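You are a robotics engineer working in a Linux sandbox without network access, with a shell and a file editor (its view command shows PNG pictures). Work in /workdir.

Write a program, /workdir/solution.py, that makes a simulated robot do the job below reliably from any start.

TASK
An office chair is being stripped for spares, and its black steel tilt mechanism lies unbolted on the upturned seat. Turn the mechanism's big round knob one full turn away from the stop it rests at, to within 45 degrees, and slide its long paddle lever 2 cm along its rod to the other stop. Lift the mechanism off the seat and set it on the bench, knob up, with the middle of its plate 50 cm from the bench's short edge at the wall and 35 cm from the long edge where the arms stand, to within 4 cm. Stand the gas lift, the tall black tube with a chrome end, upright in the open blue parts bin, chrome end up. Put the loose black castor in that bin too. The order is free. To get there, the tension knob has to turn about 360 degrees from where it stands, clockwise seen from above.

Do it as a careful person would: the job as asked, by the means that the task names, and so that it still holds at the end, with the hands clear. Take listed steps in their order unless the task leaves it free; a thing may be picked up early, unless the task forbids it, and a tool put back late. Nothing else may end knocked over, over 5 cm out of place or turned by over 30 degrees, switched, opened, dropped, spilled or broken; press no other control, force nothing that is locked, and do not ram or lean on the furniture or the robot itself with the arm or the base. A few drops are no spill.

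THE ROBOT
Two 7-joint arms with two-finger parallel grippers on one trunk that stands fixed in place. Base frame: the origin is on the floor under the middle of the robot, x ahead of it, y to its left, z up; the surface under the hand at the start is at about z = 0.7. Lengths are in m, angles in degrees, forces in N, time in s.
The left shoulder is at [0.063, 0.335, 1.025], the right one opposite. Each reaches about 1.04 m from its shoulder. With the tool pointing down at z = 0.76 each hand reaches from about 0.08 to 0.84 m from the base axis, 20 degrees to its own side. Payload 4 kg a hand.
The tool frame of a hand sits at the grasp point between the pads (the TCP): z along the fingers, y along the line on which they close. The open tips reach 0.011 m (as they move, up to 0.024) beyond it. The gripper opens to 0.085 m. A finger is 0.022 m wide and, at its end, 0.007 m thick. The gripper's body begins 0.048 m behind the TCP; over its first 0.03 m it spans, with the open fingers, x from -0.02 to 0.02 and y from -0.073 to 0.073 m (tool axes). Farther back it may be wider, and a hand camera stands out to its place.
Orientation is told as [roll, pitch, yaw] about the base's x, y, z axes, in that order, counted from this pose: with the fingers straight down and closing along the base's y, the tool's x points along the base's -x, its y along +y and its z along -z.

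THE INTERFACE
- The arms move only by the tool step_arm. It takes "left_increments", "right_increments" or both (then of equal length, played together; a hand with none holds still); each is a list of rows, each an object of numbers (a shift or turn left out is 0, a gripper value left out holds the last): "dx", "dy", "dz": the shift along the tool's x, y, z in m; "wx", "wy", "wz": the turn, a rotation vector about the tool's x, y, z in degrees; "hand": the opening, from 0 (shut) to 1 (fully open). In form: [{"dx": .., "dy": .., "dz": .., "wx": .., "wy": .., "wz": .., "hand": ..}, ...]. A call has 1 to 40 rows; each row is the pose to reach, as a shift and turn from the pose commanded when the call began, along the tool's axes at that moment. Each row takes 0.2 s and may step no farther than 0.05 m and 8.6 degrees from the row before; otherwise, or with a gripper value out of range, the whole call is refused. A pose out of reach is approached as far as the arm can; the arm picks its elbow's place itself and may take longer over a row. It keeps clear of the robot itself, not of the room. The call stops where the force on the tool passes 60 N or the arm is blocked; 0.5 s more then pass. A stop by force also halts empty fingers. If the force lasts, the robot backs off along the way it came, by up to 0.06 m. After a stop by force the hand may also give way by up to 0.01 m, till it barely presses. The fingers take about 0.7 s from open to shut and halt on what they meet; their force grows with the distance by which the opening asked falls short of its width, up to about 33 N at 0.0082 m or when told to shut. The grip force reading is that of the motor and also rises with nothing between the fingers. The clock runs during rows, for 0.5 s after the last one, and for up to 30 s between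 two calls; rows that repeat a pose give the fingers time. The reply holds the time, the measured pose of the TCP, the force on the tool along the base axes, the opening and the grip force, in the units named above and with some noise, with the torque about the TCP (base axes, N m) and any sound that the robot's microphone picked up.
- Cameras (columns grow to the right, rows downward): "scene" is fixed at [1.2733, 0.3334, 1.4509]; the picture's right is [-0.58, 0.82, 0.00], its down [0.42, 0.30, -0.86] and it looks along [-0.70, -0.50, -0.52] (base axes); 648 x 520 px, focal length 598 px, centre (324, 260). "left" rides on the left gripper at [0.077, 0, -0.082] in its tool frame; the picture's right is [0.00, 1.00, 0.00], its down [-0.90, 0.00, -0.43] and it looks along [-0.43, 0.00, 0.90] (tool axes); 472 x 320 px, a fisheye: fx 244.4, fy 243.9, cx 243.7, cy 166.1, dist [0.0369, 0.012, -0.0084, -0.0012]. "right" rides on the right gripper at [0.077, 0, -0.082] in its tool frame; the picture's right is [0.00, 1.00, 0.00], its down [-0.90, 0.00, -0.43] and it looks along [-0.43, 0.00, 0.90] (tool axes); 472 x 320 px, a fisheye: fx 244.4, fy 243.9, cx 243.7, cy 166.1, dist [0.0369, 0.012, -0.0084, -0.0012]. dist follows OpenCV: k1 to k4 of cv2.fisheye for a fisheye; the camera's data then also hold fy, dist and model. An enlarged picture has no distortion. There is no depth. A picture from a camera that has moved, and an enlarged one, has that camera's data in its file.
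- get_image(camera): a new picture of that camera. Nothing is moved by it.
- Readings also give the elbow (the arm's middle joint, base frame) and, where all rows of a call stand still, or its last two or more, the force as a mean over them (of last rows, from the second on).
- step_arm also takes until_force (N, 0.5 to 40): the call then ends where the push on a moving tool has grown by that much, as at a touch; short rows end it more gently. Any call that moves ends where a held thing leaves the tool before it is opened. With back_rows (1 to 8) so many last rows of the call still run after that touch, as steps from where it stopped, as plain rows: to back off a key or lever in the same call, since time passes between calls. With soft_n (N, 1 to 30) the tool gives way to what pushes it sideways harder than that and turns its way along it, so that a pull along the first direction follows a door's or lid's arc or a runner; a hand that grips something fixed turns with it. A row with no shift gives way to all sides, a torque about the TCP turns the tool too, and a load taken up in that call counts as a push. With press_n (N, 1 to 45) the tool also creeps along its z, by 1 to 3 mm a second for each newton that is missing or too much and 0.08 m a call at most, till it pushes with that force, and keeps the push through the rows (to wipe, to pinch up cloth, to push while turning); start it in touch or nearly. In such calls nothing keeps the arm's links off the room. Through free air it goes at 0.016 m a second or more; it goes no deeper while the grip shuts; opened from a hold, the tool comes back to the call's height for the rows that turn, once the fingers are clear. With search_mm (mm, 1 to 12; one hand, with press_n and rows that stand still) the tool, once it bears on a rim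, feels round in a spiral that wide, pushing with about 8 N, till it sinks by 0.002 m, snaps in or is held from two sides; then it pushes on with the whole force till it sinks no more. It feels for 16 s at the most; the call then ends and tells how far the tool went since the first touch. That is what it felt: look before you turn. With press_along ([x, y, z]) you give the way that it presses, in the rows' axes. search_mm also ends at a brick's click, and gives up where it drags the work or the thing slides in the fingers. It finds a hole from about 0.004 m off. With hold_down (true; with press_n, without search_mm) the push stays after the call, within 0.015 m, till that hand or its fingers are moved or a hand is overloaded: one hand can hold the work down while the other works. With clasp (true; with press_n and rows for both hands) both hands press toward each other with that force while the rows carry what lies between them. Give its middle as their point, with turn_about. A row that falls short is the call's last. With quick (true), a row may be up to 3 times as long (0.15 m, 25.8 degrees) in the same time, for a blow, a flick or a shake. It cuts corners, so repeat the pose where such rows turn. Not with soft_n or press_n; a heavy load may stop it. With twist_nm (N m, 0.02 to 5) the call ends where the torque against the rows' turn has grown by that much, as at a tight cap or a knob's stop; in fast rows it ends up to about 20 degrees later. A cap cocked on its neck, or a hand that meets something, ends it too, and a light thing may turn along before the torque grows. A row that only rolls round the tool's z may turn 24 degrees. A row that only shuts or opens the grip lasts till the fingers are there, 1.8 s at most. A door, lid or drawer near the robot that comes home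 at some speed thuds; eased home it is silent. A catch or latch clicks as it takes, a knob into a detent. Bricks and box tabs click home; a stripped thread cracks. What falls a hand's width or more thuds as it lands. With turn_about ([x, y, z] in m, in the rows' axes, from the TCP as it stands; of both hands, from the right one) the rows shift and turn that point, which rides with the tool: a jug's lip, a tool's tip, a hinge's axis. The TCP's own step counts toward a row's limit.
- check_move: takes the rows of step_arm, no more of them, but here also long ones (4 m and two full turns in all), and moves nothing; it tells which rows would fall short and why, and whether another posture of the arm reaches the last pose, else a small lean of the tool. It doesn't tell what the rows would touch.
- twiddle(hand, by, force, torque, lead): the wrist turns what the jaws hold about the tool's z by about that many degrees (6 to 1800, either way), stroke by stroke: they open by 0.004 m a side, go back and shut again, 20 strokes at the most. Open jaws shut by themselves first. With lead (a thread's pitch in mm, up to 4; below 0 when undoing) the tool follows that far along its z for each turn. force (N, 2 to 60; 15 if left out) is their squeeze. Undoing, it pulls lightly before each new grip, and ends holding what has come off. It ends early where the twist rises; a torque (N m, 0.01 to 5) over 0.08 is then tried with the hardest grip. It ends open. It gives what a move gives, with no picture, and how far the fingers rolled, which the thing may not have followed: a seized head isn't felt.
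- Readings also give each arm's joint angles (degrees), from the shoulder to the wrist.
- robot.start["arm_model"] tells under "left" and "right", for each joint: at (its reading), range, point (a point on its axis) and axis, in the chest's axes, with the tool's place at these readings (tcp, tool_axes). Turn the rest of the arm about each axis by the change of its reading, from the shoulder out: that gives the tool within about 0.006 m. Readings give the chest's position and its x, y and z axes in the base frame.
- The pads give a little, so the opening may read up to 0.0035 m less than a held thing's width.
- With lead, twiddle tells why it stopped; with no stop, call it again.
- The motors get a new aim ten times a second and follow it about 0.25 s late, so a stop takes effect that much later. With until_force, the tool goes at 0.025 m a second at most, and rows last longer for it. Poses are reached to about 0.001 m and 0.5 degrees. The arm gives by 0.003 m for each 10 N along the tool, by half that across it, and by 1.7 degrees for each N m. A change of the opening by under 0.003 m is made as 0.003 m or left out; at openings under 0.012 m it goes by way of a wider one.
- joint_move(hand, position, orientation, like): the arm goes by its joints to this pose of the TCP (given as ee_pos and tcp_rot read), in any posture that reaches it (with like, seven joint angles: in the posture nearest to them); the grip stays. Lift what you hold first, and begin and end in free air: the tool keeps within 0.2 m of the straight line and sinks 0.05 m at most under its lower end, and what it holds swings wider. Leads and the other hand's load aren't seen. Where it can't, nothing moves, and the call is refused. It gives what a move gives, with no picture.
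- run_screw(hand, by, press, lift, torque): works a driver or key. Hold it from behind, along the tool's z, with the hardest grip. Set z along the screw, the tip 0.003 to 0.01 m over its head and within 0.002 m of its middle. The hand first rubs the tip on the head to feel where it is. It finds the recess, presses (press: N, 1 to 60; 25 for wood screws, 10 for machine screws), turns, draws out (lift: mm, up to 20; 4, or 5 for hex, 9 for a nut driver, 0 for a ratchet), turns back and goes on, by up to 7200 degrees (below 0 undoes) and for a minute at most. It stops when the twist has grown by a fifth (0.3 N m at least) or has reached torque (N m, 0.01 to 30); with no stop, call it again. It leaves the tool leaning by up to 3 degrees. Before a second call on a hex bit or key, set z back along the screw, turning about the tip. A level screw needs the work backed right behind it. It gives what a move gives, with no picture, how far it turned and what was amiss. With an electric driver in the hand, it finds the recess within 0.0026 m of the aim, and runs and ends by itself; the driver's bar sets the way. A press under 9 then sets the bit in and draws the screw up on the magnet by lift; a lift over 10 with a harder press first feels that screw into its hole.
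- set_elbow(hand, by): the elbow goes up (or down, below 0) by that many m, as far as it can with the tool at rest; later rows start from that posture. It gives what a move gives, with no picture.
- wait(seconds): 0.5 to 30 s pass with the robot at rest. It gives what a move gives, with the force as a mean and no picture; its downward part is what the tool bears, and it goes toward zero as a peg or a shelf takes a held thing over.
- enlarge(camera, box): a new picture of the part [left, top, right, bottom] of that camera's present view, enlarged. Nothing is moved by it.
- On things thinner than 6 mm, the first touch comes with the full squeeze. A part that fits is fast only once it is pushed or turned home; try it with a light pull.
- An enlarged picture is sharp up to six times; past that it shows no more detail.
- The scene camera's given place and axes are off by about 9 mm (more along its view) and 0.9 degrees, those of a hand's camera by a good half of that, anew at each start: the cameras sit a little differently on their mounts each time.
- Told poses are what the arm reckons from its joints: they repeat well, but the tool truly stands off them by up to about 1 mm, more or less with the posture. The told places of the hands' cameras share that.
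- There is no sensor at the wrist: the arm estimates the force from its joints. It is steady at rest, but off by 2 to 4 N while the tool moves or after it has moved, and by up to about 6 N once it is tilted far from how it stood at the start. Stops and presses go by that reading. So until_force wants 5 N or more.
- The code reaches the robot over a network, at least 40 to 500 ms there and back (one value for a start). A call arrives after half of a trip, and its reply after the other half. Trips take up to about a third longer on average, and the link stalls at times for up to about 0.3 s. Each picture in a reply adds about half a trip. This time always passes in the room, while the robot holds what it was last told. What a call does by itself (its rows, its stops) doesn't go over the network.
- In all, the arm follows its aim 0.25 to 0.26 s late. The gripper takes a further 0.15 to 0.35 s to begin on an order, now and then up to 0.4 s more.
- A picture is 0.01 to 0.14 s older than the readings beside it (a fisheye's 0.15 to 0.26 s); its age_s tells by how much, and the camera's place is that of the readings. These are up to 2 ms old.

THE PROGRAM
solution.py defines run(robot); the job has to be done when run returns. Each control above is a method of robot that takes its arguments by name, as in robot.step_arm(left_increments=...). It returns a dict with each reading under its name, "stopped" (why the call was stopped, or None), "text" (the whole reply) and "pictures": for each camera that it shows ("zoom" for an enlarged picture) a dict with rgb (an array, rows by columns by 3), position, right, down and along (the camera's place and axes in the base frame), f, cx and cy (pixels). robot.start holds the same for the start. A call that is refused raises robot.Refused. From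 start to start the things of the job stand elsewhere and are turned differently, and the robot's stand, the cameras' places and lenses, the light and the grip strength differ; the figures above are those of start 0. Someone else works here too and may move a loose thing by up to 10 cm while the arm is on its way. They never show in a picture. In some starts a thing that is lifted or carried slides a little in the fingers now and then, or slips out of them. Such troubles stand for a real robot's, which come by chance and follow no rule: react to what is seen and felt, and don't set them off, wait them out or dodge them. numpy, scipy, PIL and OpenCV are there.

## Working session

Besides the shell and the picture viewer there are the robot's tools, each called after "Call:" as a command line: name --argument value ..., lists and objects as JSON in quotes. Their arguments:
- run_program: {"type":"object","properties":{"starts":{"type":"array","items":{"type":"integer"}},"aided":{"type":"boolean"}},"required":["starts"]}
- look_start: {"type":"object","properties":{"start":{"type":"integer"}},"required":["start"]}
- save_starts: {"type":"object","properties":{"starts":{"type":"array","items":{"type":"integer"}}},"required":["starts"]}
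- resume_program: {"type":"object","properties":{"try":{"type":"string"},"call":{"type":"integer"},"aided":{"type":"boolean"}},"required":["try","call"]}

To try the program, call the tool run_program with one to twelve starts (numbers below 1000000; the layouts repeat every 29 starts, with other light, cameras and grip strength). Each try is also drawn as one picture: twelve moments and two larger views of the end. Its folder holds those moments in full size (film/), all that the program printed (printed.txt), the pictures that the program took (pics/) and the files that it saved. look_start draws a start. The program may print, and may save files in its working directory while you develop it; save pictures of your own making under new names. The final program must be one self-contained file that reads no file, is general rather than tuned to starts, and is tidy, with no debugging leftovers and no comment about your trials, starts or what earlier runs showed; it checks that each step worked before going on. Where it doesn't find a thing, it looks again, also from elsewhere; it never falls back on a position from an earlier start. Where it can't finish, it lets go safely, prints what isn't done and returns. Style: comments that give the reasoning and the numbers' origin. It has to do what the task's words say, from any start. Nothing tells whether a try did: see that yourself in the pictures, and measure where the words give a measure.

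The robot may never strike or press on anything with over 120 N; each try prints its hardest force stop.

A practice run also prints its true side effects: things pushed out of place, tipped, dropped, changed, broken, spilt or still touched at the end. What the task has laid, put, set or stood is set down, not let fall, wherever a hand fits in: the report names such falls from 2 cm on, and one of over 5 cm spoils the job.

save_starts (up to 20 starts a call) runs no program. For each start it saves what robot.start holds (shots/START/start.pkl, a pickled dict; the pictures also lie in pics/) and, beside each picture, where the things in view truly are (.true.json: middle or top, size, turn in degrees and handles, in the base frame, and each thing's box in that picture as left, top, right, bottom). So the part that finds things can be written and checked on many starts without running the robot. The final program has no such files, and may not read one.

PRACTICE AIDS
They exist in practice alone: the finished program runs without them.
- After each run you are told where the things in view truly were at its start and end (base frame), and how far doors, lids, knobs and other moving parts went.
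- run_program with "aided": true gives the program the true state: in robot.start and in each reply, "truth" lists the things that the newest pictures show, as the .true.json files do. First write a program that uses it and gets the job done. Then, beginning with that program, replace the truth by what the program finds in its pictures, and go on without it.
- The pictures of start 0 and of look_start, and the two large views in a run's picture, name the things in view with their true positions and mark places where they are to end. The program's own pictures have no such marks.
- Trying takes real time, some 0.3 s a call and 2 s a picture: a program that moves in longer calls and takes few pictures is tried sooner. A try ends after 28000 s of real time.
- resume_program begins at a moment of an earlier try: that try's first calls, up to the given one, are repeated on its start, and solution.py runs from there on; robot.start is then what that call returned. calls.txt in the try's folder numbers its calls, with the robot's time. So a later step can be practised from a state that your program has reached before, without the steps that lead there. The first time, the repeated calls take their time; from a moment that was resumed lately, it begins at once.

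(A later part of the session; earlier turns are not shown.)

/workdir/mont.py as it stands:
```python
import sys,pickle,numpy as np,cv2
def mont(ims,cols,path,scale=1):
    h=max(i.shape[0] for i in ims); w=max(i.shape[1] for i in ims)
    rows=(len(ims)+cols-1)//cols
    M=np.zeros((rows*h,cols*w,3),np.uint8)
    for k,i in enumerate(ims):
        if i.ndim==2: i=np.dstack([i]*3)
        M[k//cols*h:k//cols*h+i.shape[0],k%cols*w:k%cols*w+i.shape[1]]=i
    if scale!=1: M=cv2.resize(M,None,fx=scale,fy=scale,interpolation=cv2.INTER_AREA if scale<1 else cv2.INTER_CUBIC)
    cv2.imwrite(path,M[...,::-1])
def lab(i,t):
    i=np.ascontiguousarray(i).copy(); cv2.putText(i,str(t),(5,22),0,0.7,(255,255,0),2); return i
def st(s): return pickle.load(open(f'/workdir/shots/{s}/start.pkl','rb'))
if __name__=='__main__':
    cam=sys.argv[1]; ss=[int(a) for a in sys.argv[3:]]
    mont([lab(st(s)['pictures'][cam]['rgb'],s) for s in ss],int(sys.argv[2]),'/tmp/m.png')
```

```bash
cd /workdir; ./py dev/summ.py 'runs/016*'; ./py dev/slide.py 'runs/016*'
```

```text
016_start52 cmlkg  [ 2. -7.  0.] [ 2. -4.  0.] END cpu 167 {'knob': (357.9,)}
016_start53 cmmlkg  [-1. -3.  0.] [ 1. -3.  0.] END cpu 193 {'knob': (357.0,)}
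016_start54 cmlkg  [-1. -0.  0.] [ 0. -2.  0.] END cpu 161 {'knob': (358.3,)}
      FIND gas lift any=1 n=2 e [-82 -38  -4] 0 cpu 0.8 p046_rightZ score 0.53 seen 1.00
      FIND castor any=1 n=2 NONE cpu 0.7 fit p047_leftZ
016_start55 cmmlkgg  [ 6. 12.  0.] [7. 4. 0.] END cpu 194 {'knob': (355.8,)}
      FIND castor any=1 n=2 e [ 1 -2  1] -8 cpu 1.0 p016_rightZ score 0.64 seen 1.00
      Trying to set the tilt mechanism at its place on the bench: the left arm stopped short: stopped (left hand): the held thing left the tool; the commanded pose is now the m
      Trying to stand the gas lift in the bin: the right arm stopped short: stopped (right hand): the held thing left the tool; the commanded pose is now the measured one
      FIND castor any=1 n=2 e [ 1 -2  1] -9 cpu 0.7 p063_rightZ score 0.66 seen 1.00
016_start56 cmmlkgg  [-0. -5.  0.] [ 2. -3.  0.] END cpu 220 {'knob': (364.6,)}
      Trying to set the tilt mechanism at its place on the bench: the left arm stopped short: stopped (left hand): the held thing left the tool; the commanded pose is now the m
      Trying to stand the gas lift in the bin: the right arm stopped short: stopped (right hand): the held thing left the tool; the commanded pose is now the measured one
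      Trying to stand the gas lift in the bin: there is no free way to carry the gas lift
      there is no free way to carry the gas lift
016_start57 cmmlkg  [  2. -14.   0.] [-1. -7.  0.] END cpu 162 {'knob': (366.1,)}
      FIND bin any=1 n=2 e [-1  2  0] 180 cpu 0.9 p003_rightZ score 0.46 seen 1.00
      FIND bin any=1 n=1 e [-1  2  0] 180 cpu 1.1 p011_rightZ score 0.42 seen 0.92
      FIND bin any=1 n=2 e [ 0 -2  0] 179 cpu 2.1 p014_leftZ score 0.34 seen 1.00
      FIND bin any=1 n=2 e [-1  3  0] 180 cpu 1.9 p021_rightZ score 0.46 seen 1.00
      FIND bin any=1 n=2 e [ 1 -1  0] 179 cpu 1.6 p028_leftZ score 0.35 seen 1.00
      FIND bin any=1 n=2 e [-1  3  0] 180 cpu 2.0 p035_rightZ score 0.44 seen 1.00
      FIND bin any=1 n=2 e [ 0 -1  0] 179 cpu 1.5 p042_leftZ score 0.33 seen 1.00
      FIND bin any=1 n=1 e [ 0 -1  0] 179 cpu 0.9 p049_leftZ score 0.36 seen 0.91
      FIND bin any=1 n=2 e [-1  3  0] 180 cpu 2.0 p052_rightZ score 0.43 seen 0.95
016_start59 cmmmlkg  [ 6. -6.  0.] END cpu 227 {'knob': (361.3,)}
      joint_move was refused: it found no way there; nothing moved
      Trying to set the tilt mechanism at its place on the bench: the left arm stopped short: stopped (left hand): the held thing left the tool; the commanded pose is now the m
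016_start60 cmmlkg  [  2. -12.   0.] END cpu 209 {'knob': (359.8,)}
      joint_move was refused: it found no way there; nothing moved
      FIND gas lift any=1 n=2 e [  8 -16  -4] 0 cpu 0.8 p058_leftZ score 0.68 seen 0.88
016_start61 cmmlkg  [ 6. -5.  0.] [ 4. -4.  0.] END cpu 213 {'knob': (357.6,)}
      Trying to set the tilt mechanism at its place on the bench: the right arm stopped short: stopped (right hand): the held thing left the tool; the commanded pose is now the
      Trying to set the tilt mechanism at its place on the bench: the right arm stopped short: stopped (right hand): the held thing left the tool; the commanded pose is now the
016_start62 cmlkg  [  2. -11.   0.] [ 7. -3.  0.] END cpu 163 {'knob': (358.1,)}
      FIND bin any=1 n=1 e [  8 -12   0] 1 cpu 0.9 p011_leftZ score 0.51 seen 0.96
      FIND bin any=1 n=1 e [  8 -12   0] 1 cpu 1.0 p013_leftZ score 0.51 seen 0.94
      FIND castor any=1 n=2 e [ 4  6 -4] -40 cpu 0.9 p032_rightZ score 0.80 seen 0.94
      FIND bin any=1 n=1 e [  8 -12   0] 1 cpu 1.0 p044_leftZ score 0.50 seen 0.98
      FIND bin any=1 n=1 e [  8 -12   0] 1 cpu 0.9 p046_leftZ score 0.52 seen 0.97
      FIND bin any=1 n=2 e [  8 -13   0] 0 cpu 1.7 p049_leftZ score 0.52 seen 0.95
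016_start76 cmmlkg  [  1. -14.   0.] [ 2. -6.  0.] END cpu 217 {'knob': (360.5,)}
      FIND gas lift any=1 n=2 e [  1 -16   0] 0 cpu 0.9 p004_leftZ score 0.49 seen 0.90
      FIND gas lift any=1 n=2 e [  1 -17   0] 0 cpu 1.0 p015_leftZ score 0.50 seen 0.87
      Trying to set the tilt mechanism at its place on the bench: the left arm stopped short: stopped (left hand): the held thing left the tool; the commanded pose is now the m
      FIND gas lift any=1 n=2 e [  0 -17   0] 0 cpu 0.8 p022_leftZ score 0.49 seen 0.89
      FIND gas lift any=1 n=2 e [  0 -17   0] 0 cpu 0.8 p032_leftZ score 0.51 seen 0.85
      FIND gas lift any=1 n=2 e [  1 -18   0] 0 cpu 0.9 p039_leftZ score 0.53 seen 0.85
      FIND gas lift any=1 n=2 e [  1 -15   0] 0 cpu 0.8 p046_leftZ score 0.49 seen 0.89
016_start80 cmmlkg  [ 0. -1.  0.] [-2. -5.  0.] END cpu 174 {'knob': (357.3,)}
      FIND castor any=1 n=2 e [-4  2 -4] -20 cpu 0.9 p023_leftZ score 0.83 seen 0.70
      FIND castor any=1 n=2 e [-3  1 -4] -20 cpu 0.9 p044_leftZ score 0.84 seen 0.76
      FIND castor any=1 n=2 e [-3  1 -4] -20 cpu 0.9 p054_leftZ score 0.86 seen 0.76
('bin', '1', '1') 28 mean [ 2.14 -1.54  0.   12.93] sd [ 3.37  4.92  0.   46.2 ] score min/5% 0.35 0.37 seen 0.59
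('bin', '1', '2') 86 mean [ 1.09  0.64  0.   14.6 ] sd [ 2.55  3.51  0.   49.11] score min/5% 0.33 0.43 seen 0.87
('castor', '0', '1') 12 mean [-1.   -0.33  0.   -0.17] sd [0.82 1.49 0.   0.37] score min/5% 0.82 0.83 seen 1.0
('castor', '1', '2') 85 mean [ 1.26 -0.09 -0.05 -2.14] sd [2.7  2.78 1.87 5.76] score min/5% 0.62 0.64 seen 0.49
('gas lift', '0', '1') 15 mean [ 0.07 -0.27  0.    0.  ] sd [2.26 2.54 0.   0.  ] score min/5% 0.61 0.62 seen 1.0
('gas lift', '1', '2') 86 mean [ 3.43 -1.95 -0.38  0.  ] sd [9.59 6.53 1.25 0.  ] score min/5% 0.49 0.52 seen 0.64
('tilt mechanism', '0', '1') 46 mean [0.28 0.02 0.02 0.26] sd [1.95 2.18 0.15 0.87] score min/5% 0.4 0.43 seen 0.15
('tilt mechanism', '1', '2') 86 mean [ 0.69 -0.91  0.01  0.43] sd [3.4  3.34 0.11 0.62] score min/5% 0.42 0.48 seen 0.83
016_start52 
016_start53 mech(33N) 2s:0mm 3s:3mm 14s:5mm 16s:9mm | gas(33N) 2s:0mm 21s:5mm
016_start54 mech(25N) 2s:0mm 6s:4mm 41s:13mm 46s:9mm
016_start55 mech(42N) 1s:0mm 5s:4mm 20s:6mm | mech(42N) 0s:0mm 5s:2mm LOST at 7s | gas(42N) 1s:0mm 3s:3mm 18s:6mm
016_start56 mech(36N) 2s:0mm 13s:2mm LOST at 14s | gas(36N) 2s:0mm LOST at 3s | gas(36N) 2s:0mm 5s:8mm 44s:5mm
016_start57 cas(37N) 2s:0mm 10s:6mm 20s:7mm | mech(37N) 2s:0mm 5s:3mm 11s:8mm 13s:15mm 20s:10mm | mech(37N) 1s:0mm 15s:7mm
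016_start59 cas(39N) 2s:0mm 3s:3mm 19s:4mm | mech(38N) 3s:0mm 13s:5mm 22s:6mm | mech(39N) 2s:0mm 6s:1mm LOST at 8s
016_start60 
016_start61 mech(34N) 2s:0mm 16s:2mm LOST at 18s
016_start62 mech(23N) 1s:0mm 13s:5mm 16s:8mm | gas(23N) 2s:0mm 7s:7mm 25s:7mm
016_start76 mech(21N) 3s:0mm 18s:13mm 20s:19mm 22s:18mm LOST at 24s | mech(22N) 2s:0mm 10s:11mm 13s:10mm
016_start80 mech(35N) 2s:0mm 4s:3mm 44s:5mm
```

```bash
cd /workdir && for s in 76 55 56 59 61; do echo == $s; grep -n -B9 -A4 "held thing left" runs/016_start$s/log.txt | grep -v "fit \|FIND" | cut -c1-235 | sed 's/stopped (.*//' ; done | head -120
```

```text
== 76
98-        truth {'mech': (0.804, -0.027, 0.892, -93.0, 19)}
99-   58  206.5 joint l [0.7785, 0.0928, 0.9401] [-64, 68, 103] F [1.5, 2.0, -13.6] T [0.49, -0.2, -0.19] w 0.0564 21.6 q [52, 62, 46, 106, -6, -52, -17] 
100-        truth {'mech': (0.785, 0.049, 0.892, -94.0, 19)}
101-   59  207.8 joint l [0.7662, 0.1288, 0.9392] [-65, 67, 102] F [0.9, 3.0, -15.3] T [0.28, -0.25, -0.26] w 0.0564 21.9 q [42, 56, 35, 111, -4, -59, -6] 
102-        truth {'mech': (0.774, 0.093, 0.883, -95.0, 27)}
103-   60  209.1 joint l [0.7527, 0.1628, 0.9383] [-64, 67, 101] F [0.5, 1.3, -14.3] T [0.35, 0.0, -0.06] w 0.0564 22.0 q [33, 53, 27, 115, 0, -65, -1] 
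104-        truth {'mech': (0.762, 0.128, 0.876, -95.0, 27)}
105-   61  210.8 joint l [0.7025, 0.2581, 0.9409] [-64, 67, 99] F [1.2, 2.7, -15.2] T [0.23, -0.16, -0.3] w 0.0564 21.6 q [14, 50, 21, 126, 17, -79, 4] 
106-        truth {'mech': (0.71, 0.223, 0.879, -98.0, 27)}
107:   62  212.8 joint l [0.6434, 0.3369, 0.9484] [-66, 68, 96] F [1.0, 4.0, -1.7] T [-0.13, -0.15, -0.35] w 0.022 2.0 q [-6, 48, 18, 133, 36, -89, 10] 
108-        truth {'mech': (0.659, 0.322, 0.733, -103.0, 0), 'lever': (0.0006,)}
109:Trying to set the tilt mechanism at its place on the bench: the left arm stopped short: 
110-   63  214.4 wait l [0.6429, 0.3365, 0.9474] [-66, 68, 96] F [1.0, 3.7, -1.5] T [-0.12, -0.13, -0.27] w 0.0 16.3 q [-6, 48, 18, 134, 36, -89, 10] 
111-   64  216.5 step_ l [0.643, 0.3382, 0.944] [-65, 68, 96] F [0.4, 2.9, -1.6] T [-0.13, -0.13, -0.16] w 0.016 0.1 q [-6, 49, 18, 133, 36, -89, 10] 
112-   65  218.3 step_ l [0.575, 0.3589, 1.0283] [-65, 68, 96] F [0.6, 3.9, -1.5] T [-0.07, -0.26, -0.46] w 0.016 0.0 q [-12, 31, 22, 143, 49, -84, 7] 
113-   66  220.0 step_ l [0.5751, 0.3589, 1.028] [-65, 68, 96] F [0.2, 3.6, -1.8] T [-0.05, -0.2, -0.36] w 0.0851 0.0 q [-11, 31, 24, 143, 50, -85, 6] 
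== 55
140-   82  231.2 joint l [0.5126, 0.2748, 0.7678] [0, 0, -127] F [-0.5, 1.3, 1.1] T [-0.23, -0.04, 0.01] w 0.0851 0.0 q [-15, 48, -34, 103, -142, -41, 87] 
141-   83  233.2 step_ l [0.5117, 0.2751, 0.7678] [-1, 0, -127] F [-5.7, 3.2, 0.8] T [-0.82, -1.29, 0.02] w 0.0563 41.8 q [-14, 48, -34, 103, -142, -42, 86] 
142-        truth {'mech': (0.563, 0.254, 0.733, -24.0, 0)}
143-   84  234.6 joint l [0.5195, 0.2693, 0.7868] [-7, 0, -127] F [-1.1, 1.2, -10.9] T [-0.3, -0.16, 0.15] w 0.0563 41.7 q [-11, 49, -33, 94, -146, -54, 90] 
144-        truth {'mech': (0.567, 0.25, 0.746, -23.0, 6)}
145-   85  236.6 joint l [0.54, 0.2541, 0.8283] [-21, 0, -127] F [-1.5, 1.7, -13.1] T [0.02, -0.01, 0.16] w 0.0563 41.7 q [-1, 54, -31, 73, -150, -81, 93] 
146-        truth {'mech': (0.578, 0.24, 0.777, -23.0, 20)}
147-   86  238.5 joint l [0.5403, 0.2547, 0.884] [-20, 0, -127] F [-0.9, 1.4, -12.5] T [-0.02, 0.14, 0.09] w 0.0563 41.8 q [3, 48, -22, 71, -158, -84, 100] 
148-        truth {'mech': (0.579, 0.241, 0.833, -23.0, 19)}
149:   87  240.3 joint l [0.5352, 0.4056, 0.8908] [-19, 0, -124] F [-0.6, 1.1, -0.6] T [-0.19, 0.07, 0.11] w 0.0061 2.2 q [-14, 45, -23, 76, -154, -81, 110] 
150-        truth {'mech': (0.559, 0.404, 0.733, -18.0, 0), 'knob': (8.1,)}
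151:Trying to set the tilt mechanism at its place on the bench: the left arm stopped short: 
152-   88  241.8 wait l [0.5351, 0.4059, 0.8905] [-19, 0, -124] F [-0.9, 1.3, -0.8] T [-0.16, -0.02, 0.1] w 0.0 32.2 q [-14, 45, -23, 76, -154, -81, 110] 
153-   89  243.7 step_ l [0.5353, 0.406, 0.8896] [-19, 0, -124] F [-1.3, 1.5, -0.1] T [-0.22, -0.19, 0.1] w 0.016 0.0 q [-14, 45, -23, 76, -154, -80, 110] 
154-   90  245.0 joint l [0.5454, 0.3987, 0.9638] [-19, 0, -124] F [-0.7, 1.5, 0.2] T [-0.26, -0.21, 0.11] w 0.016 0.0 q [-13, 42, -25, 67, -155, -92, 113] 
155-   91  246.1 joint l [0.5504, 0.3957, 0.9991] [-19, 0, -124] F [-1.6, 1.9, -0.1] T [-0.34, -0.36, 0.06] w 0.016 0.0 q [-12, 41, -23, 61, -157, -98, 115] 
--
256-  149  404.3 wait r [0.4292, -0.3957, 1.0822] [0, 55, -80] F [1.8, 1.5, 2.6] T [-0.56, 0.18, 0.13] w 0.0851 0.1 q [-52, 36, -25, 78, -28, 104, 128] 
260-  152  406.0 joint r [0.4238, -0.3951, 1.0819] [0, 55, -80] F [3.9, 0.1, 2.2] T [-0.34, 0.25, 0.4] w 0.0851 0.0 q [-53, 35, -26, 80, -28, 104, 129] 
261-  153  407.0 joint r [0.4207, -0.3783, 1.0496] [0, 55, -80] F [1.7, 2.1, 3.7] T [-0.75, 0.08, 0.23] w 0.0851 0.0 q [-52, 36, -26, 85, -27, 98, 131] 
262-  154  408.1 joint r [0.4175, -0.3615, 1.0173] [0, 55, -80] F [1.3, 0.8, 3.7] T [-0.51, 0.09, 0.2] w 0.0851 0.1 q [-51, 37, -26, 91, -27, 92, 133] 
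263-  155  409.3 joint r [0.4151, -0.3451, 0.9848] [0, 55, -80] F [1.3, 1.0, 3.2] T [-0.56, 0.29, 0.23] w 0.0851 0.1 q [-50, 38, -26, 95, -27, 86, 135] 
264-  156  411.0 step_ r [0.4153, -0.3454, 0.9849] [0, 55, -80] F [2.3, 1.2, 4.0] T [-0.57, 0.26, 0.25] w 0.0264 42.2 q [-50, 38, -26, 95, -27, 86, 135] 
265:  157  412.8 joint r [0.415, -0.3447, 1.0754] [0, 55, -80] F [-0.1, 2.0, 2.4] T [-0.62, 0.05, 0.03] w 0.0 26.1 q [-51, 31, -28, 88, -30, 97, 128] 
266-        truth {'gas': (0.418, -0.348, 0.872, -113.0, 0)}
267:Trying to stand the gas lift in the bin: the right arm stopped short: 
268-  158  414.3 wait r [0.415, -0.3448, 1.0751] [0, 55, -80] F [0.0, 1.9, 2.4] T [-0.6, 0.05, 0.04] w 0.0 26.2 q [-51, 31, -28, 88, -30, 97, 128] 
269-  159  415.7 step_ r [0.415, -0.3448, 1.0751] [0, 55, -80] F [0.1, 1.8, 2.5] T [-0.61, 0.06, 0.05] w 0.016 0.0 q [-51, 31, -28, 88, -30, 97, 128] 
270-  160  417.3 joint r [0.4209, -0.3784, 1.1404] [0, 55, -80] F [1.4, 1.4, 2.4] T [-0.61, 0.17, 0.16] w 0.016 0.0 q [-63, 36, -48, 75, -23, 105, 113] 
271-  161  418.4 joint r [0.4237, -0.3952, 1.1726] [0, 55, -80] F [0.9, 1.6, 0.8] T [-0.31, 0.2, 0.05] w 0.016 0.0 q [-65, 39, -56, 68, -20, 109, 106] 
== 56
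145-        truth {'mech': (0.698, 0.231, 0.832, -37.0, 21)}
146-   86  256.9 joint l [0.6289, 0.3375, 0.884] [-23, 28, -165] F [-1.0, 1.7, -13.0] T [0.04, 0.4, -0.16] w 0.0568 35.3 q [32, 40, 24, 95, 30, 39, -58] 
147-        truth {'mech': (0.66, 0.312, 0.832, -45.0, 21), 'knob': (4.8,)}
148-   87  258.6 joint l [0.6005, 0.3896, 0.8847] [-23, 28, -171] F [-1.0, -0.3, -14.3] T [0.56, 0.31, -0.03] w 0.0568 35.3 q [28, 35, 26, 107, 37, 26, -54] 
149-        truth {'mech': (0.629, 0.361, 0.833, -51.0, 21)}
150-   88  260.5 joint l [0.5845, 0.4125, 0.8837] [-23, 28, -175] F [-1.9, 0.0, -12.8] T [0.51, 0.33, -0.13] w 0.0568 35.8 q [27, 33, 29, 113, 41, 19, -53] 
151-        truth {'mech': (0.611, 0.383, 0.832, -54.0, 21), 'knob': (6.1,)}
152-   89  262.2 joint l [0.5845, 0.4123, 0.8482] [-23, 28, -175] F [-2.6, 0.6, -12.6] T [0.29, 0.29, 0.05] w 0.0568 35.5 q [26, 37, 27, 114, 52, 15, -66] 
153-        truth {'mech': (0.611, 0.383, 0.797, -54.0, 21)}
154:   90  263.6 joint l [0.5824, 0.4248, 0.8405] [-16, 29, -172] F [-2.0, 0.6, 0.6] T [-0.23, 0.0, 0.14] w 0.0048 1.9 q [20, 36, 26, 117, 57, 7, -70] 
155-        truth {'mech': (0.607, 0.403, 0.733, -56.0, 0)}
156:Trying to set the tilt mechanism at its place on the bench: the left arm stopped short: 
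157-   91  265.3 wait l [0.5828, 0.4245, 0.8397] [-16, 29, -172] F [-2.3, 0.4, 1.3] T [-0.28, -0.01, 0.09] w 0.0 28.6 q [20, 36, 26, 117, 57, 7, -70] 
158-   92  266.7 step_ l [0.5828, 0.4245, 0.8398] [-16, 29, -172] F [-2.2, 0.4, 1.4] T [-0.29, -0.01, 0.09] w 0.016 0.1 q [20, 36, 26, 117, 57, 7, -70] 
159-   93  269.4 joint l [0.5747, 0.418, 0.8754] [-16, 29, -172] F [-2.5, -0.7, -0.4] T [0.13, -0.14, -0.03] w 0.016 0.0 q [23, 31, 28, 117, 37, 12, -49] 
160-   94  271.2 joint l [0.5583, 0.4049, 0.9462] [-16, 29, -172] F [-1.9, 1.5, 0.6] T [-0.13, 0.07, -0.04] w 0.016 0.1 q [33, 22, 38, 115, 20, 23, -30] 
--
271-  159  459.7 joint r [0.4529, -0.3873, 1.0824] [0, 55, -100] F [0.6, 1.1, 1.1] T [-0.36, 0.29, -0.01] w 0.0848 0.1 q [-31, 26, 15, 91, 132, -101, -46] 
272-  160  460.8 joint r [0.4555, -0.3705, 1.0495] [0, 55, -100] F [-1.1, 1.7, 1.2] T [-0.43, 0.04, 0.0] w 0.0848 0.1 q [-30, 27, 15, 96, 131, -96, -43] 
273-  161  461.9 joint r [0.4588, -0.354, 1.0175] [0, 55, -100] F [-1.0, 1.3, 1.1] T [-0.43, -0.28, -0.06] w 0.0848 0.1 q [-28, 29, 14, 100, 130, -91, -40] 
274-  162  463.3 joint r [0.4619, -0.3378, 0.9847] [0, 55, -100] F [-1.0, 1.4, 0.8] T [-0.24, -0.16, 0.08] w 0.0848 0.0 q [-35, 31, 1, 104, 131, -82, -40] 
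275-  163  464.9 step_ r [0.4617, -0.3375, 0.9848] [0, 55, -100] F [-1.3, 1.9, 1.2] T [-0.22, -0.17, 0.1] w 0.0264 35.8 q [-35, 31, 1, 104, 131, -82, -40] 
276-  164  466.5 joint r [0.4613, -0.3379, 1.1042] [0, 55, -100] F [-1.5, 0.3, -7.4] T [-0.46, -0.14, 0.04] w 0.0264 36.1 q [-35, 22, 2, 94, 132, -95, -54] 
277-        truth {'gas': (0.462, -0.333, 0.992, -112.0, 0)}
278:  165  468.1 joint r [0.4614, -0.3381, 1.1683] [0, 55, -100] F [-1.1, 1.0, 0.4] T [-0.27, -0.08, -0.07] w 0.0 26.7 q [-34, 19, 2, 85, 131, -102, -63] 
279-        truth {'gas': (0.456, -0.329, 0.873, -112.0, 2)}
280:Trying to stand the gas lift in the bin: the right arm stopped short: 
281-  166  469.8 wait r [0.4614, -0.3381, 1.1678] [0, 55, -100] F [-1.2, 1.3, 0.5] T [-0.31, -0.07, -0.08] w 0.0 26.5 q [-34, 19, 2, 86, 131, -102, -63] 
282-        truth {'gas': (0.461, -0.334, 0.873, -112.0, 0)}
283-  167  471.4 step_ r [0.4614, -0.338, 1.1678] [0, 55, -100] F [-1.1, 1.2, 0.4] T [-0.29, -0.08, -0.08] w 0.016 0.1 q [-34, 19, 2, 86, 131, -102, -63] 
284-  168  474.0 joint r [0.4524, -0.388, 1.266] [0, 55, -100] F [-1.4, 2.2, 0.3] T [-0.42, -0.06, -0.39] w 0.016 0.0 q [-63, 25, -38, 63, 140, -110, -84] 
== 59
157-   84  251.8 joint l [0.636, 0.2586, 0.8028] [0, 30, -143] F [-0.4, 0.4, 0.9] T [0.16, -0.13, -0.06] w 0.0852 0.0 q [40, 48, 32, 100, 5, 20, -62] 
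158-   85  252.9 joint l [0.6429, 0.2641, 0.767] [0, 30, -143] F [-0.7, 1.6, 0.2] T [-0.03, -0.1, -0.38] w 0.0852 0.1 q [38, 52, 30, 100, 7, 16, -65] 
159-   86  254.9 step_ l [0.6436, 0.2636, 0.7674] [0, 30, -143] F [1.9, 0.3, -0.2] T [-0.28, -0.14, -0.52] w 0.0564 38.8 q [38, 52, 30, 100, 7, 16, -65] 
160-   87  257.3 joint l [0.6558, 0.2482, 0.8065] [-17, 28, -152] F [-1.3, 1.3, -14.2] T [0.38, 0.05, -0.31] w 0.0568 38.7 q [39, 55, 29, 82, 14, 44, -65] 
161-        truth {'mech': (0.694, 0.221, 0.744, -39.0, 5)}
162-   88  258.8 joint l [0.6643, 0.2377, 0.8239] [-24, 28, -155] F [-1.4, 1.6, -11.6] T [0.15, -0.01, -0.27] w 0.0568 38.2 q [39, 57, 27, 72, 16, 56, -64] 
163-        truth {'mech': (0.699, 0.216, 0.757, -38.0, 11)}
164-   89  260.8 joint l [0.6641, 0.2363, 0.8835] [-23, 28, -155] F [-0.3, 1.7, -12.6] T [0.2, 0.3, -0.26] w 0.0568 38.8 q [39, 52, 28, 71, 16, 61, -61] 
165-        truth {'mech': (0.699, 0.214, 0.817, -38.0, 10)}
166:   90  262.6 joint l [0.599, 0.3367, 0.8901] [-22, 28, -146] F [0.1, 0.2, 0.5] T [-0.14, -0.29, -0.13] w 0.0 22.1 q [37, 43, 32, 90, 18, 51, -64] 
167-        truth {'mech': (0.642, 0.307, 0.733, -32.0, 0), 'lever': (0.0009,)}
168:Trying to set the tilt mechanism at its place on the bench: the left arm stopped short: 
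169-   91  264.4 wait l [0.5989, 0.3351, 0.89] [-22, 28, -146] F [-0.6, -0.6, 0.7] T [0.08, -0.34, -0.21] w 0.0 31.2 q [37, 43, 32, 90, 18, 51, -64] 
170-   92  266.7 step_ l [0.5991, 0.335, 0.8886] [-22, 28, -146] F [-0.3, -1.1, 1.0] T [0.08, -0.18, -0.09] w 0.016 0.0 q [37, 44, 32, 90, 18, 51, -64] 
171-   93  268.4 joint l [0.5899, 0.3041, 0.9956] [-22, 28, -146] F [-0.2, 1.5, 1.3] T [-0.31, -0.04, -0.31] w 0.016 0.0 q [42, 36, 35, 81, 17, 67, -59] 
172-   94  270.2 step_ l [0.5898, 0.3045, 0.9951] [-22, 28, -146] F [-0.1, 1.1, 1.2] T [-0.23, -0.08, -0.14] w 0.0848 0.2 q [42, 36, 35, 81, 17, 67, -59] 
== 61
79-   44  154.6 joint r [0.8022, -0.1555, 0.9125] [1, 74, 167] F [-0.1, -0.9, -1.3] T [0.1, -0.05, -0.04] w 0.0852 0.0 q [53, 62, 42, 94, -53, -27, -1] 
80-   45  155.8 wait r [0.802, -0.156, 0.9117] [1, 74, 168] F [0.0, -0.8, -1.2] T [0.1, -0.04, -0.05] w 0.0852 0.0 q [53, 62, 42, 94, -53, -27, -1] 
83-   47  162.6 joint r [0.8051, -0.1572, 0.9122] [-1, 74, 166] F [-0.9, -1.6, 0.1] T [0.28, 0.1, 0.15] w 0.0852 0.0 q [56, 65, 50, 94, -46, -23, -13] 
84-   48  164.0 joint r [0.8271, -0.1632, 0.8823] [-1, 74, 166] F [-1.1, -0.5, 1.2] T [0.2, 0.24, 0.09] w 0.0852 0.1 q [55, 72, 54, 90, -41, -19, -24] 
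85-   49  165.5 joint r [0.8488, -0.1677, 0.8535] [-1, 74, 166] F [0.1, -0.6, 0.9] T [0.23, 0.27, 0.15] w 0.0852 0.1 q [54, 80, 59, 84, -36, -16, -35] 
86-   50  167.0 joint r [0.8699, -0.1726, 0.8239] [-1, 74, 167] F [-1.7, -0.9, -0.4] T [0.13, 0.0, 0.2] w 0.0852 0.0 q [53, 86, 64, 79, -31, -13, -46] 
87-   51  169.0 step_ r [0.8704, -0.171, 0.8241] [-1, 74, 167] F [-0.8, 1.9, -0.4] T [0.13, 0.02, 0.18] w 0.0568 33.7 q [53, 86, 64, 79, -31, -13, -46] 
88:   52  170.9 joint r [0.8685, -0.1978, 0.8669] [-39, 71, 130] F [-0.9, -0.6, 0.3] T [0.25, 0.05, 0.03] w 0.0 20.1 q [50, 80, 61, 86, -16, -22, -65] 
89-        truth {'mech': (0.871, -0.243, 0.791, -93.0, 1)}
90:Trying to set the tilt mechanism at its place on the bench: the right arm stopped short: 
91-   53  172.6 wait r [0.8683, -0.1972, 0.8656] [-39, 71, 130] F [-0.4, -1.1, -0.5] T [0.18, 0.02, 0.07] w 0.0 21.8 q [51, 80, 61, 85, -16, -22, -65] 
92-   54  173.9 step_ r [0.8683, -0.1971, 0.8656] [-39, 71, 130] F [-0.3, -1.1, -0.6] T [0.19, 0.02, 0.07] w 0.016 0.1 q [51, 80, 61, 85, -16, -22, -65] 
93-   55  175.4 joint r [0.8026, -0.1857, 0.954] [-39, 71, 130] F [-0.2, -0.1, 0.0] T [0.27, 0.05, 0.06] w 0.016 0.1 q [58, 65, 61, 100, -13, -23, -59] 
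94-   56  177.3 step_ r [0.8026, -0.1869, 0.9546] [-39, 71, 130] F [0.3, -0.3, -0.4] T [0.24, 0.06, -0.03] w 0.0852 0.1 q [58, 65, 61, 100, -13, -23, -59] 
--
132-        truth {'mech': (0.767, 0.093, 0.891, -48.0, 19)}
133-   77  260.6 joint r [0.6499, 0.227, 0.941] [-52, 64, 175] F [-0.8, -0.4, -14.7] T [0.61, -0.15, -0.32] w 0.0568 33.6 q [78, 80, 79, 94, 21, -62, -106] 
134-        truth {'mech': (0.69, 0.211, 0.891, -32.0, 19)}
135-   78  261.9 joint r [0.578, 0.2955, 0.941] [-52, 65, -173] F [-1.2, 0.2, -14.0] T [0.29, 0.05, -0.39] w 0.0568 33.7 q [82, 84, 85, 92, 20, -71, -110] 
136-        truth {'mech': (0.621, 0.289, 0.891, -20.0, 19)}
137-   79  264.2 joint r [0.5779, 0.2965, 0.8462] [-52, 65, -173] F [-0.4, -0.9, -14.0] T [0.41, 0.0, -0.09] w 0.0568 33.4 q [82, 97, 85, 90, 7, -69, -110] 
138-        truth {'mech': (0.621, 0.29, 0.796, -20.0, 19)}
```

```bash
cd /workdir && sed -n '300,400p' runs/016_start56/log.txt | cut -c1-200 | sed 's/stopped (.*hand)//; s/ q \[.*\]//; s/ T \[[^]]*\]//' | grep -v "fit "
```

```text
    FIND castor any=1 n=2 e [ 7  0 -4] 0 cpu 0.8 
    FIND tilt mechanism any=1 n=2 e [-1 -1  0] 0 cpu 10.8 slide 0.0200/0.02
STEP bin_gas_lift cpu 195 knob 358
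  179  511.5 joint r [0.3884, -0.3547, 1.1602] [19, 26, -62] F [-1.3, 2.1, 1.5] w 0.0852 0.0 
  180  514.5 joint r [0.4427, -0.3774, 1.082] [0, 55, -120] F [-2.6, 1.5, 1.5] w 0.0852 0.1 
  181  515.7 wait r [0.4429, -0.3773, 1.082] [0, 55, -120] F [-2.5, 1.3, 1.6] w 0.0852 0.1 
    FIND gas lift any=0 n=1 e [-1 -5  0] 0 cpu 0.3 
  184  518.0 joint r [0.434, -0.3823, 1.0819] [0, 55, -120] F [-1.0, 2.0, 0.2] w 0.0852 0.0 
  185  519.1 joint r [0.4426, -0.3674, 1.0501] [0, 55, -120] F [-2.3, 0.8, 0.4] w 0.0852 0.1 
  186  520.2 joint r [0.4512, -0.3525, 1.017] [0, 55, -120] F [-1.2, 0.6, 1.6] w 0.0852 0.1 
  187  521.3 joint r [0.4598, -0.3381, 0.9848] [0, 55, -120] F [-2.6, 0.3, 0.8] w 0.0852 0.1 
  188  523.0 step_ r [0.4596, -0.3379, 0.9847] [0, 55, -120] F [-3.2, 0.3, 1.1] w 0.0264 35.5 
  189  525.0 joint r [0.4595, -0.3383, 1.105] [0, 55, -120] F [-1.3, 1.3, -8.8] w 0.0248 35.9 
        truth {'gas': (0.463, -0.33, 0.922, -111.0, 1)}
  190  526.3 joint r [0.4594, -0.3381, 1.1645] [1, 55, -119] F [-1.3, 1.3, -8.5] w 0.0248 35.7 
        truth {'gas': (0.465, -0.329, 0.981, -111.0, 0)}
  191  528.2 joint r [0.433, -0.1886, 1.1649] [0, 55, -111] F [-1.9, 0.8, -7.9] w 0.0248 36.1 
        truth {'bin': (0.411, -0.124, 0.762, 0.0, 0), 'gas': (0.439, -0.174, 0.979, -102.0, 2), 'cas': (0.404, -0.112, 0.731, -80.0, 90)}
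  192  529.6 joint r [0.4335, -0.1886, 1.1145] [0, 55, -111] F [-0.2, 2.1, -7.9] w 0.0248 35.7 
        truth {'gas': (0.439, -0.174, 0.929, -102.0, 2)}
  193  530.8 wait r [0.4336, -0.1889, 1.1145] [0, 55, -111] F [-0.8, 1.6, -9.7] w 0.0248 36.4 
    FIND bin any=1 n=1 e [ 2 -1  0] 0 cpu 1.0 
  196  536.0 step_ r [0.4337, -0.1889, 1.0626] [0, 55, -111] F [-1.2, 1.6, -6.9] w 0.0248 35.5 stopped in row 16 (right hand): the force on the 
        truth {'gas': (0.438, -0.176, 0.877, -102.0, 1)}
  197  537.0 step_ r [0.4338, -0.1885, 1.1152] [0, 55, -111] F [-0.9, 2.2, -9.3] w 0.0248 35.9 
        truth {'gas': (0.439, -0.177, 0.929, -102.0, 1)}
  198  539.0 joint r [0.4333, -0.1886, 1.1397] [0, 55, -111] F [-0.3, 0.7, -9.6] w 0.0248 36.0 
        truth {'gas': (0.437, -0.177, 0.954, -102.0, 1)}
  199  540.8 joint r [0.3931, -0.1854, 1.1398] [0, 55, -90] F [-2.1, 1.4, -8.2] w 0.0248 36.2 
        truth {'gas': (0.393, -0.173, 0.954, -81.0, 1)}
  200  541.9 joint r [0.3932, -0.1851, 1.1145] [0, 55, -90] F [-2.5, 0.7, -9.3] w 0.0248 35.6 
        truth {'gas': (0.392, -0.172, 0.929, -81.0, 1)}
  201  543.0 wait r [0.3932, -0.1853, 1.1146] [0, 55, -90] F [-1.5, 1.2, -8.8] w 0.0248 36.0 
    FIND bin any=1 n=1 e [1 0 0] 1 cpu 1.1 
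  204  548.3 step_ r [0.3933, -0.1848, 1.0624] [0, 55, -90] F [-1.7, 2.3, -5.8] w 0.0248 36.2 stopped in row 16 (right hand): the force on t
        truth {'gas': (0.393, -0.173, 0.877, -81.0, 1)}
  205  549.3 step_ r [0.3928, -0.1852, 1.1151] [1, 55, -89] F [-0.7, 0.3, -8.6] w 0.0248 35.7 
        truth {'gas': (0.394, -0.173, 0.929, -81.0, 1)}
  206  551.2 joint r [0.3932, -0.1844, 1.1399] [1, 55, -89] F [-2.0, 1.5, -8.7] w 0.0248 35.6 
        truth {'gas': (0.394, -0.173, 0.954, -81.0, 1)}
  207  552.7 joint r [0.4176, -0.1897, 1.1398] [0, 55, -109] F [-2.6, 1.2, -7.9] w 0.0248 35.3 
        truth {'gas': (0.421, -0.178, 0.954, -100.0, 0)}
  208  553.9 joint r [0.4173, -0.1892, 1.1146] [0, 55, -109] F [-0.9, 0.2, -8.2] w 0.0248 35.7 
        truth {'gas': (0.421, -0.177, 0.929, -100.0, 1)}
  209  555.0 wait r [0.4174, -0.1895, 1.1147] [0, 55, -109] F [-1.3, 0.5, -8.9] w 0.0248 35.2 
    FIND bin any=1 n=1 e [0 0 0] 1 cpu 1.0 
  212  560.2 step_ r [0.4176, -0.1889, 1.0626] [0, 55, -109] F [-2.5, 0.7, -7.3] w 0.0248 35.8 stopped in row 16 (right hand): the force on th
        truth {'gas': (0.421, -0.177, 0.877, -100.0, 0)}
  213  561.6 step_ r [0.4169, -0.1895, 1.1146] [0, 55, -110] F [-2.5, 1.5, -8.6] w 0.0248 35.5 
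        truth {'gas': (0.42, -0.178, 0.929, -100.0, 1)}
Trying to stand the gas lift in the bin: there is no free way to carry the gas lift
  214  563.4 wait r [0.4171, -0.1894, 1.1145] [0, 55, -109] F [-1.7, 1.5, -8.3] w 0.0248 35.8 
there is no free way to carry the gas lift
  215  567.3 step_ r [0.4169, -0.1893, 1.0627] [0, 55, -109] F [-1.3, 2.2, -7.4] w 0.0248 35.6 stopped in row 16 (right hand): the force on the
        truth {'gas': (0.422, -0.178, 0.877, -100.0, 1)}
  216  568.5 step_ r [0.4169, -0.1894, 1.0629] [0, 55, -109] F [-2.2, 1.8, -0.3] w 0.0405 0.0 
  217  570.0 joint r [0.4057, -0.2216, 1.1276] [0, 55, -109] F [-1.9, 2.8, 0.6] w 0.0405 0.1 
  218  571.1 joint r [0.4002, -0.2373, 1.1603] [0, 55, -109] F [-2.7, 1.9, 0.5] w 0.0405 0.1 
  219  572.6 step_ r [0.4003, -0.2375, 1.1599] [0, 55, -109] F [-2.9, 1.2, 0.7] w 0.0852 0.0 
STEP survey cpu 207 knob 358
  220  578.9 joint r [0.3599, -0.2844, 1.2199] [0, 0, 0] F [-1.1, -0.5, 0.5] w 0.0852 0.1 
  221  580.0 wait r [0.36, -0.2847, 1.2197] [0, 0, 0] F [-0.9, -0.4, 0.4] w 0.0852 0.0 
    FIND bin any=1 n=2 e [ 5 -1  0] 0 cpu 1.8 
    FIND gas lift any=1 n=2 e [ 9  2 -4] 0 cpu 0.8 
    FIND castor any=1 n=2 e [ 6 -1  1] 1 cpu 0.8 
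    FIND tilt mechanism any=1 n=2 e [ 0 -1  0] 0 cpu 9.9 slide 0.0200/0.02
All done.
END cpu 220
```

```bash
cd /workdir && grep -n -B4 -A6 "REFUSED" runs/016_start59/log.txt | cut -c1-200; grep -n -A3 "GOAL" runs/016_start53/log.txt | cut -c1-200; grep -n "joint_move" runs/016_start59/calls.txt | head -4 | cut -c1-300; cat dev/w.py; sed -n 1,60p dev/vis.py
```

```text
19-      fit tilt mechanism p002_right n25 score 0.54 seen 1.00 e [4 1 0] 0
20-      fit tilt mechanism p006_rightZ n1 score 0.55 seen 1.00 e [2 1 1] 1
21-    FIND tilt mechanism any=1 n=2 e [2 1 0] 1 cpu 11.3 slide 0.0000/0.0
22-    GOAL e [ 6. -6.  0.]
23:   REFUSED joint_move joint_move was refused: it found no way there; nothing moved
24-joint_move was refused: it found no way there; nothing moved
25-STEP survey cpu 15 knob 0
26-   10   31.9 wait r [0.36, -0.2843, 1.22] [0, 0, 0] F [1.3, -0.1, -2.3] T [-0.03, 0.43, 0.11] w 0.0852 0.0 q [-61, 18, -97, 73, 18, 109, 149] 
27-      fit bin p007_left n2 score 0.55 seen 1.00 e [ 4 -2  0] 1
28-      fit bin p008_right n2 score 0.60 seen 1.00 e [-1  0  0] 0
29-      fit bin p009_rightZ n1 score 0.58 seen 1.00 e [1 1 0] 1
22:    GOAL e [-1. -3.  0.]
23-   10   25.5 joint l [0.5519, 0.1635, 1.278] [-49, 26, 55] F [-1.5, -1.0, 1.5] T [0.55, -0.07, 0.38] w 0.085 0.0 q [-61, 16, -72, 80, -28, 60, 114] 
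24-   11   30.1 joint l [0.6668, 0.6727, 1.3196] [76, 36, -76] F [-2.3, 0.0, 2.6] T [0.11, 0.1, 0.2] w 0.085 0.1 q [-77, 21, -59, 87, -106, -6, 70] 
25-   12   34.5 joint l [0.3078, 0.6476, 1.0302] [0, 0, 0] F [-0.4, -1.3, 1.2] T [0.38, -0.03, 0.08] w 0.085 0.2 q [-92, 23, -57, 92, -160, -76, 32] 
--
27:    GOAL e [ 1. -3.  0.]
28-   15   40.0 joint l [0.3599, 0.285, 1.2205] [0, 0, 0] F [0.9, -0.4, 1.0] T [0.38, 0.25, -0.1] w 0.085 0.1 q [-61, 18, -98, 73, -161, -109, -31] 
29-STEP bin_castor cpu 14 knob 0
30-   16   49.5 joint l [0.4351, 0.1345, 0.855] [0, 14, -91] F [-0.9, -0.3, 2.3] T [0.32, -0.12, 0.21] w 0.085 0.0 q [18, 37, -26, 99, -150, -60, 31] 
1:1 5.0 s joint_move
2:2 12.3 s joint_move
17:17 63.5 s joint_move
21:21 70.5 s joint_move
"""Loading pictures kept by the watch build."""
from vis import *
def wl(f):
    p=L(f); v=View(p['pic'],Pose(*p['mount'])); v.clear=np.float32(p['clear']); v.T=p['truth']; v.where={k:Pose(*x) for k,x in p['where'].items()}; v.rd=p['readings']; v.slide=p['slide']; return v
def g(run,n): return glob.glob(f'/workdir/runs/{run}/p{n:03d}_*.pkl')[0]
import sys,glob,pickle,os,time
sys.path.insert(0,'/workdir'); sys.path.insert(0,'/workdir/dev')
for f in ['p1_geom','p2_parts','p3_arm','p4a_fit','p4b_shapes','p4c_eyes']:
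    p=f'/workdir/parts/{f}.py'
    if os.path.exists(p): exec(compile(open(p).read(),p,'exec'))
from mont import mont,lab,st
np.set_printoptions(precision=3,suppress=True,linewidth=200)
I=level([0,0,0])
def L(p): return pickle.load(open(p,'rb'))
def tool(rd,side):
    return Pose(np.array(rd[side+'_ee_pos'],float),Rotation.from_euler('xyz',rd[side+'_tcp_rot'],degrees=True).as_matrix()@TOOL_AT_ZERO)
def tpose(T,k):
    if k=='til':
        t=T['tilt mechanism']; return level(np.array(t['centre'])-[0,0,0.033],t['yaw']+90)
    if k=='bin':
        t=T['blue parts bin']; return level(at_height(t['centre'],BENCH),bearing(np.array(t['handles'][0])-t['centre']))
    if k=='gas':
        t=T['spare gas lift']; return level(at_height(t['centre'],t['foot_top_z'][0]),0)
    if k=='cas':
        t=T['spare castor']; c=np.array(t['centre']); yaw=t['yaw']-90
        return level(at_height(c-0.032*toward(yaw)+0.003*toward(yaw+90),c[2]-0.027),yaw)
def draw(view,items,scale=1,g=0.7,crop=None):
    im=(255*(view.rgb/255.)**g*(0.6+0.4*view.clear[...,None])).astype(np.uint8)
    im=cv2.resize(im,None,fx=scale,fy=scale,interpolation=cv2.INTER_CUBIC)
    for shape,pose,col in items:
        p,t=shape.edges(pose,view.camera.p,3000)
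        for u in (view.project(p)+0.5)*scale-0.5:
            if abs(u).max()<5000: cv2.circle(im,(int(u[0]*16),int(u[1]*16)),14,col,-1,cv2.LINE_AA,4)
    if crop: 
        x0,y0,x1,y1=[int(c*scale) for c in crop]; im=im[max(y0,0):y1,max(x0,0):x1]
    return im
def side_of(f): return 'left' if 'left' in os.path.basename(f) else 'right'
def mount_of(picture,T):
    v=View(picture,I); a=np.arange(-.0128,.013,.0016)
    G=np.array([[x,y,z] for x in a for y in a for z in np.arange(-.02,.0201,.002)])
    f=fit(v,PADS_SHAPE,scan(v,PADS_SHAPE,[T],G@v.camera.R.T,0.001)[0].pose,[.006]*3+[.005]*3,0.002)
    return v.camera.inverse().then(T).then(f.pose.inverse()).then(v.camera)
_M={}
def mounts(d):
    if d not in _M:
        _M[d]={}
        for side in ('left','right'):
            p=L(sorted(glob.glob(f'{d}/p*_sv_{side}.pkl'))[0]); _M[d][side]=mount_of(p['pic'],tool(p['readings'],side))
    return _M[d]
def load(f):
    p=L(f); side=side_of(f); return View(p['pic'],mounts(os.path.dirname(f))[side]),p['truth'],p['readings'],side
def mask(v,T):
    for solid in GRIPPER_SOLIDS:
        pts=(solid[:,None]+solid)/2
        cv2.fillConvexPoly(v.clear,cv2.convexHull(np.int32(v.project(T(pts.reshape(-1,3))).round())),0)
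PARTS=dict(til=MECHANISM,bin=BIN,cas=CASTOR,gas=GAS_LIFT)
SH=dict(til=mechanism_shape(0),bin=BIN_SHAPE,cas=CASTOR_SHAPE,gas=GAS_LIFT_SHAPE)
```

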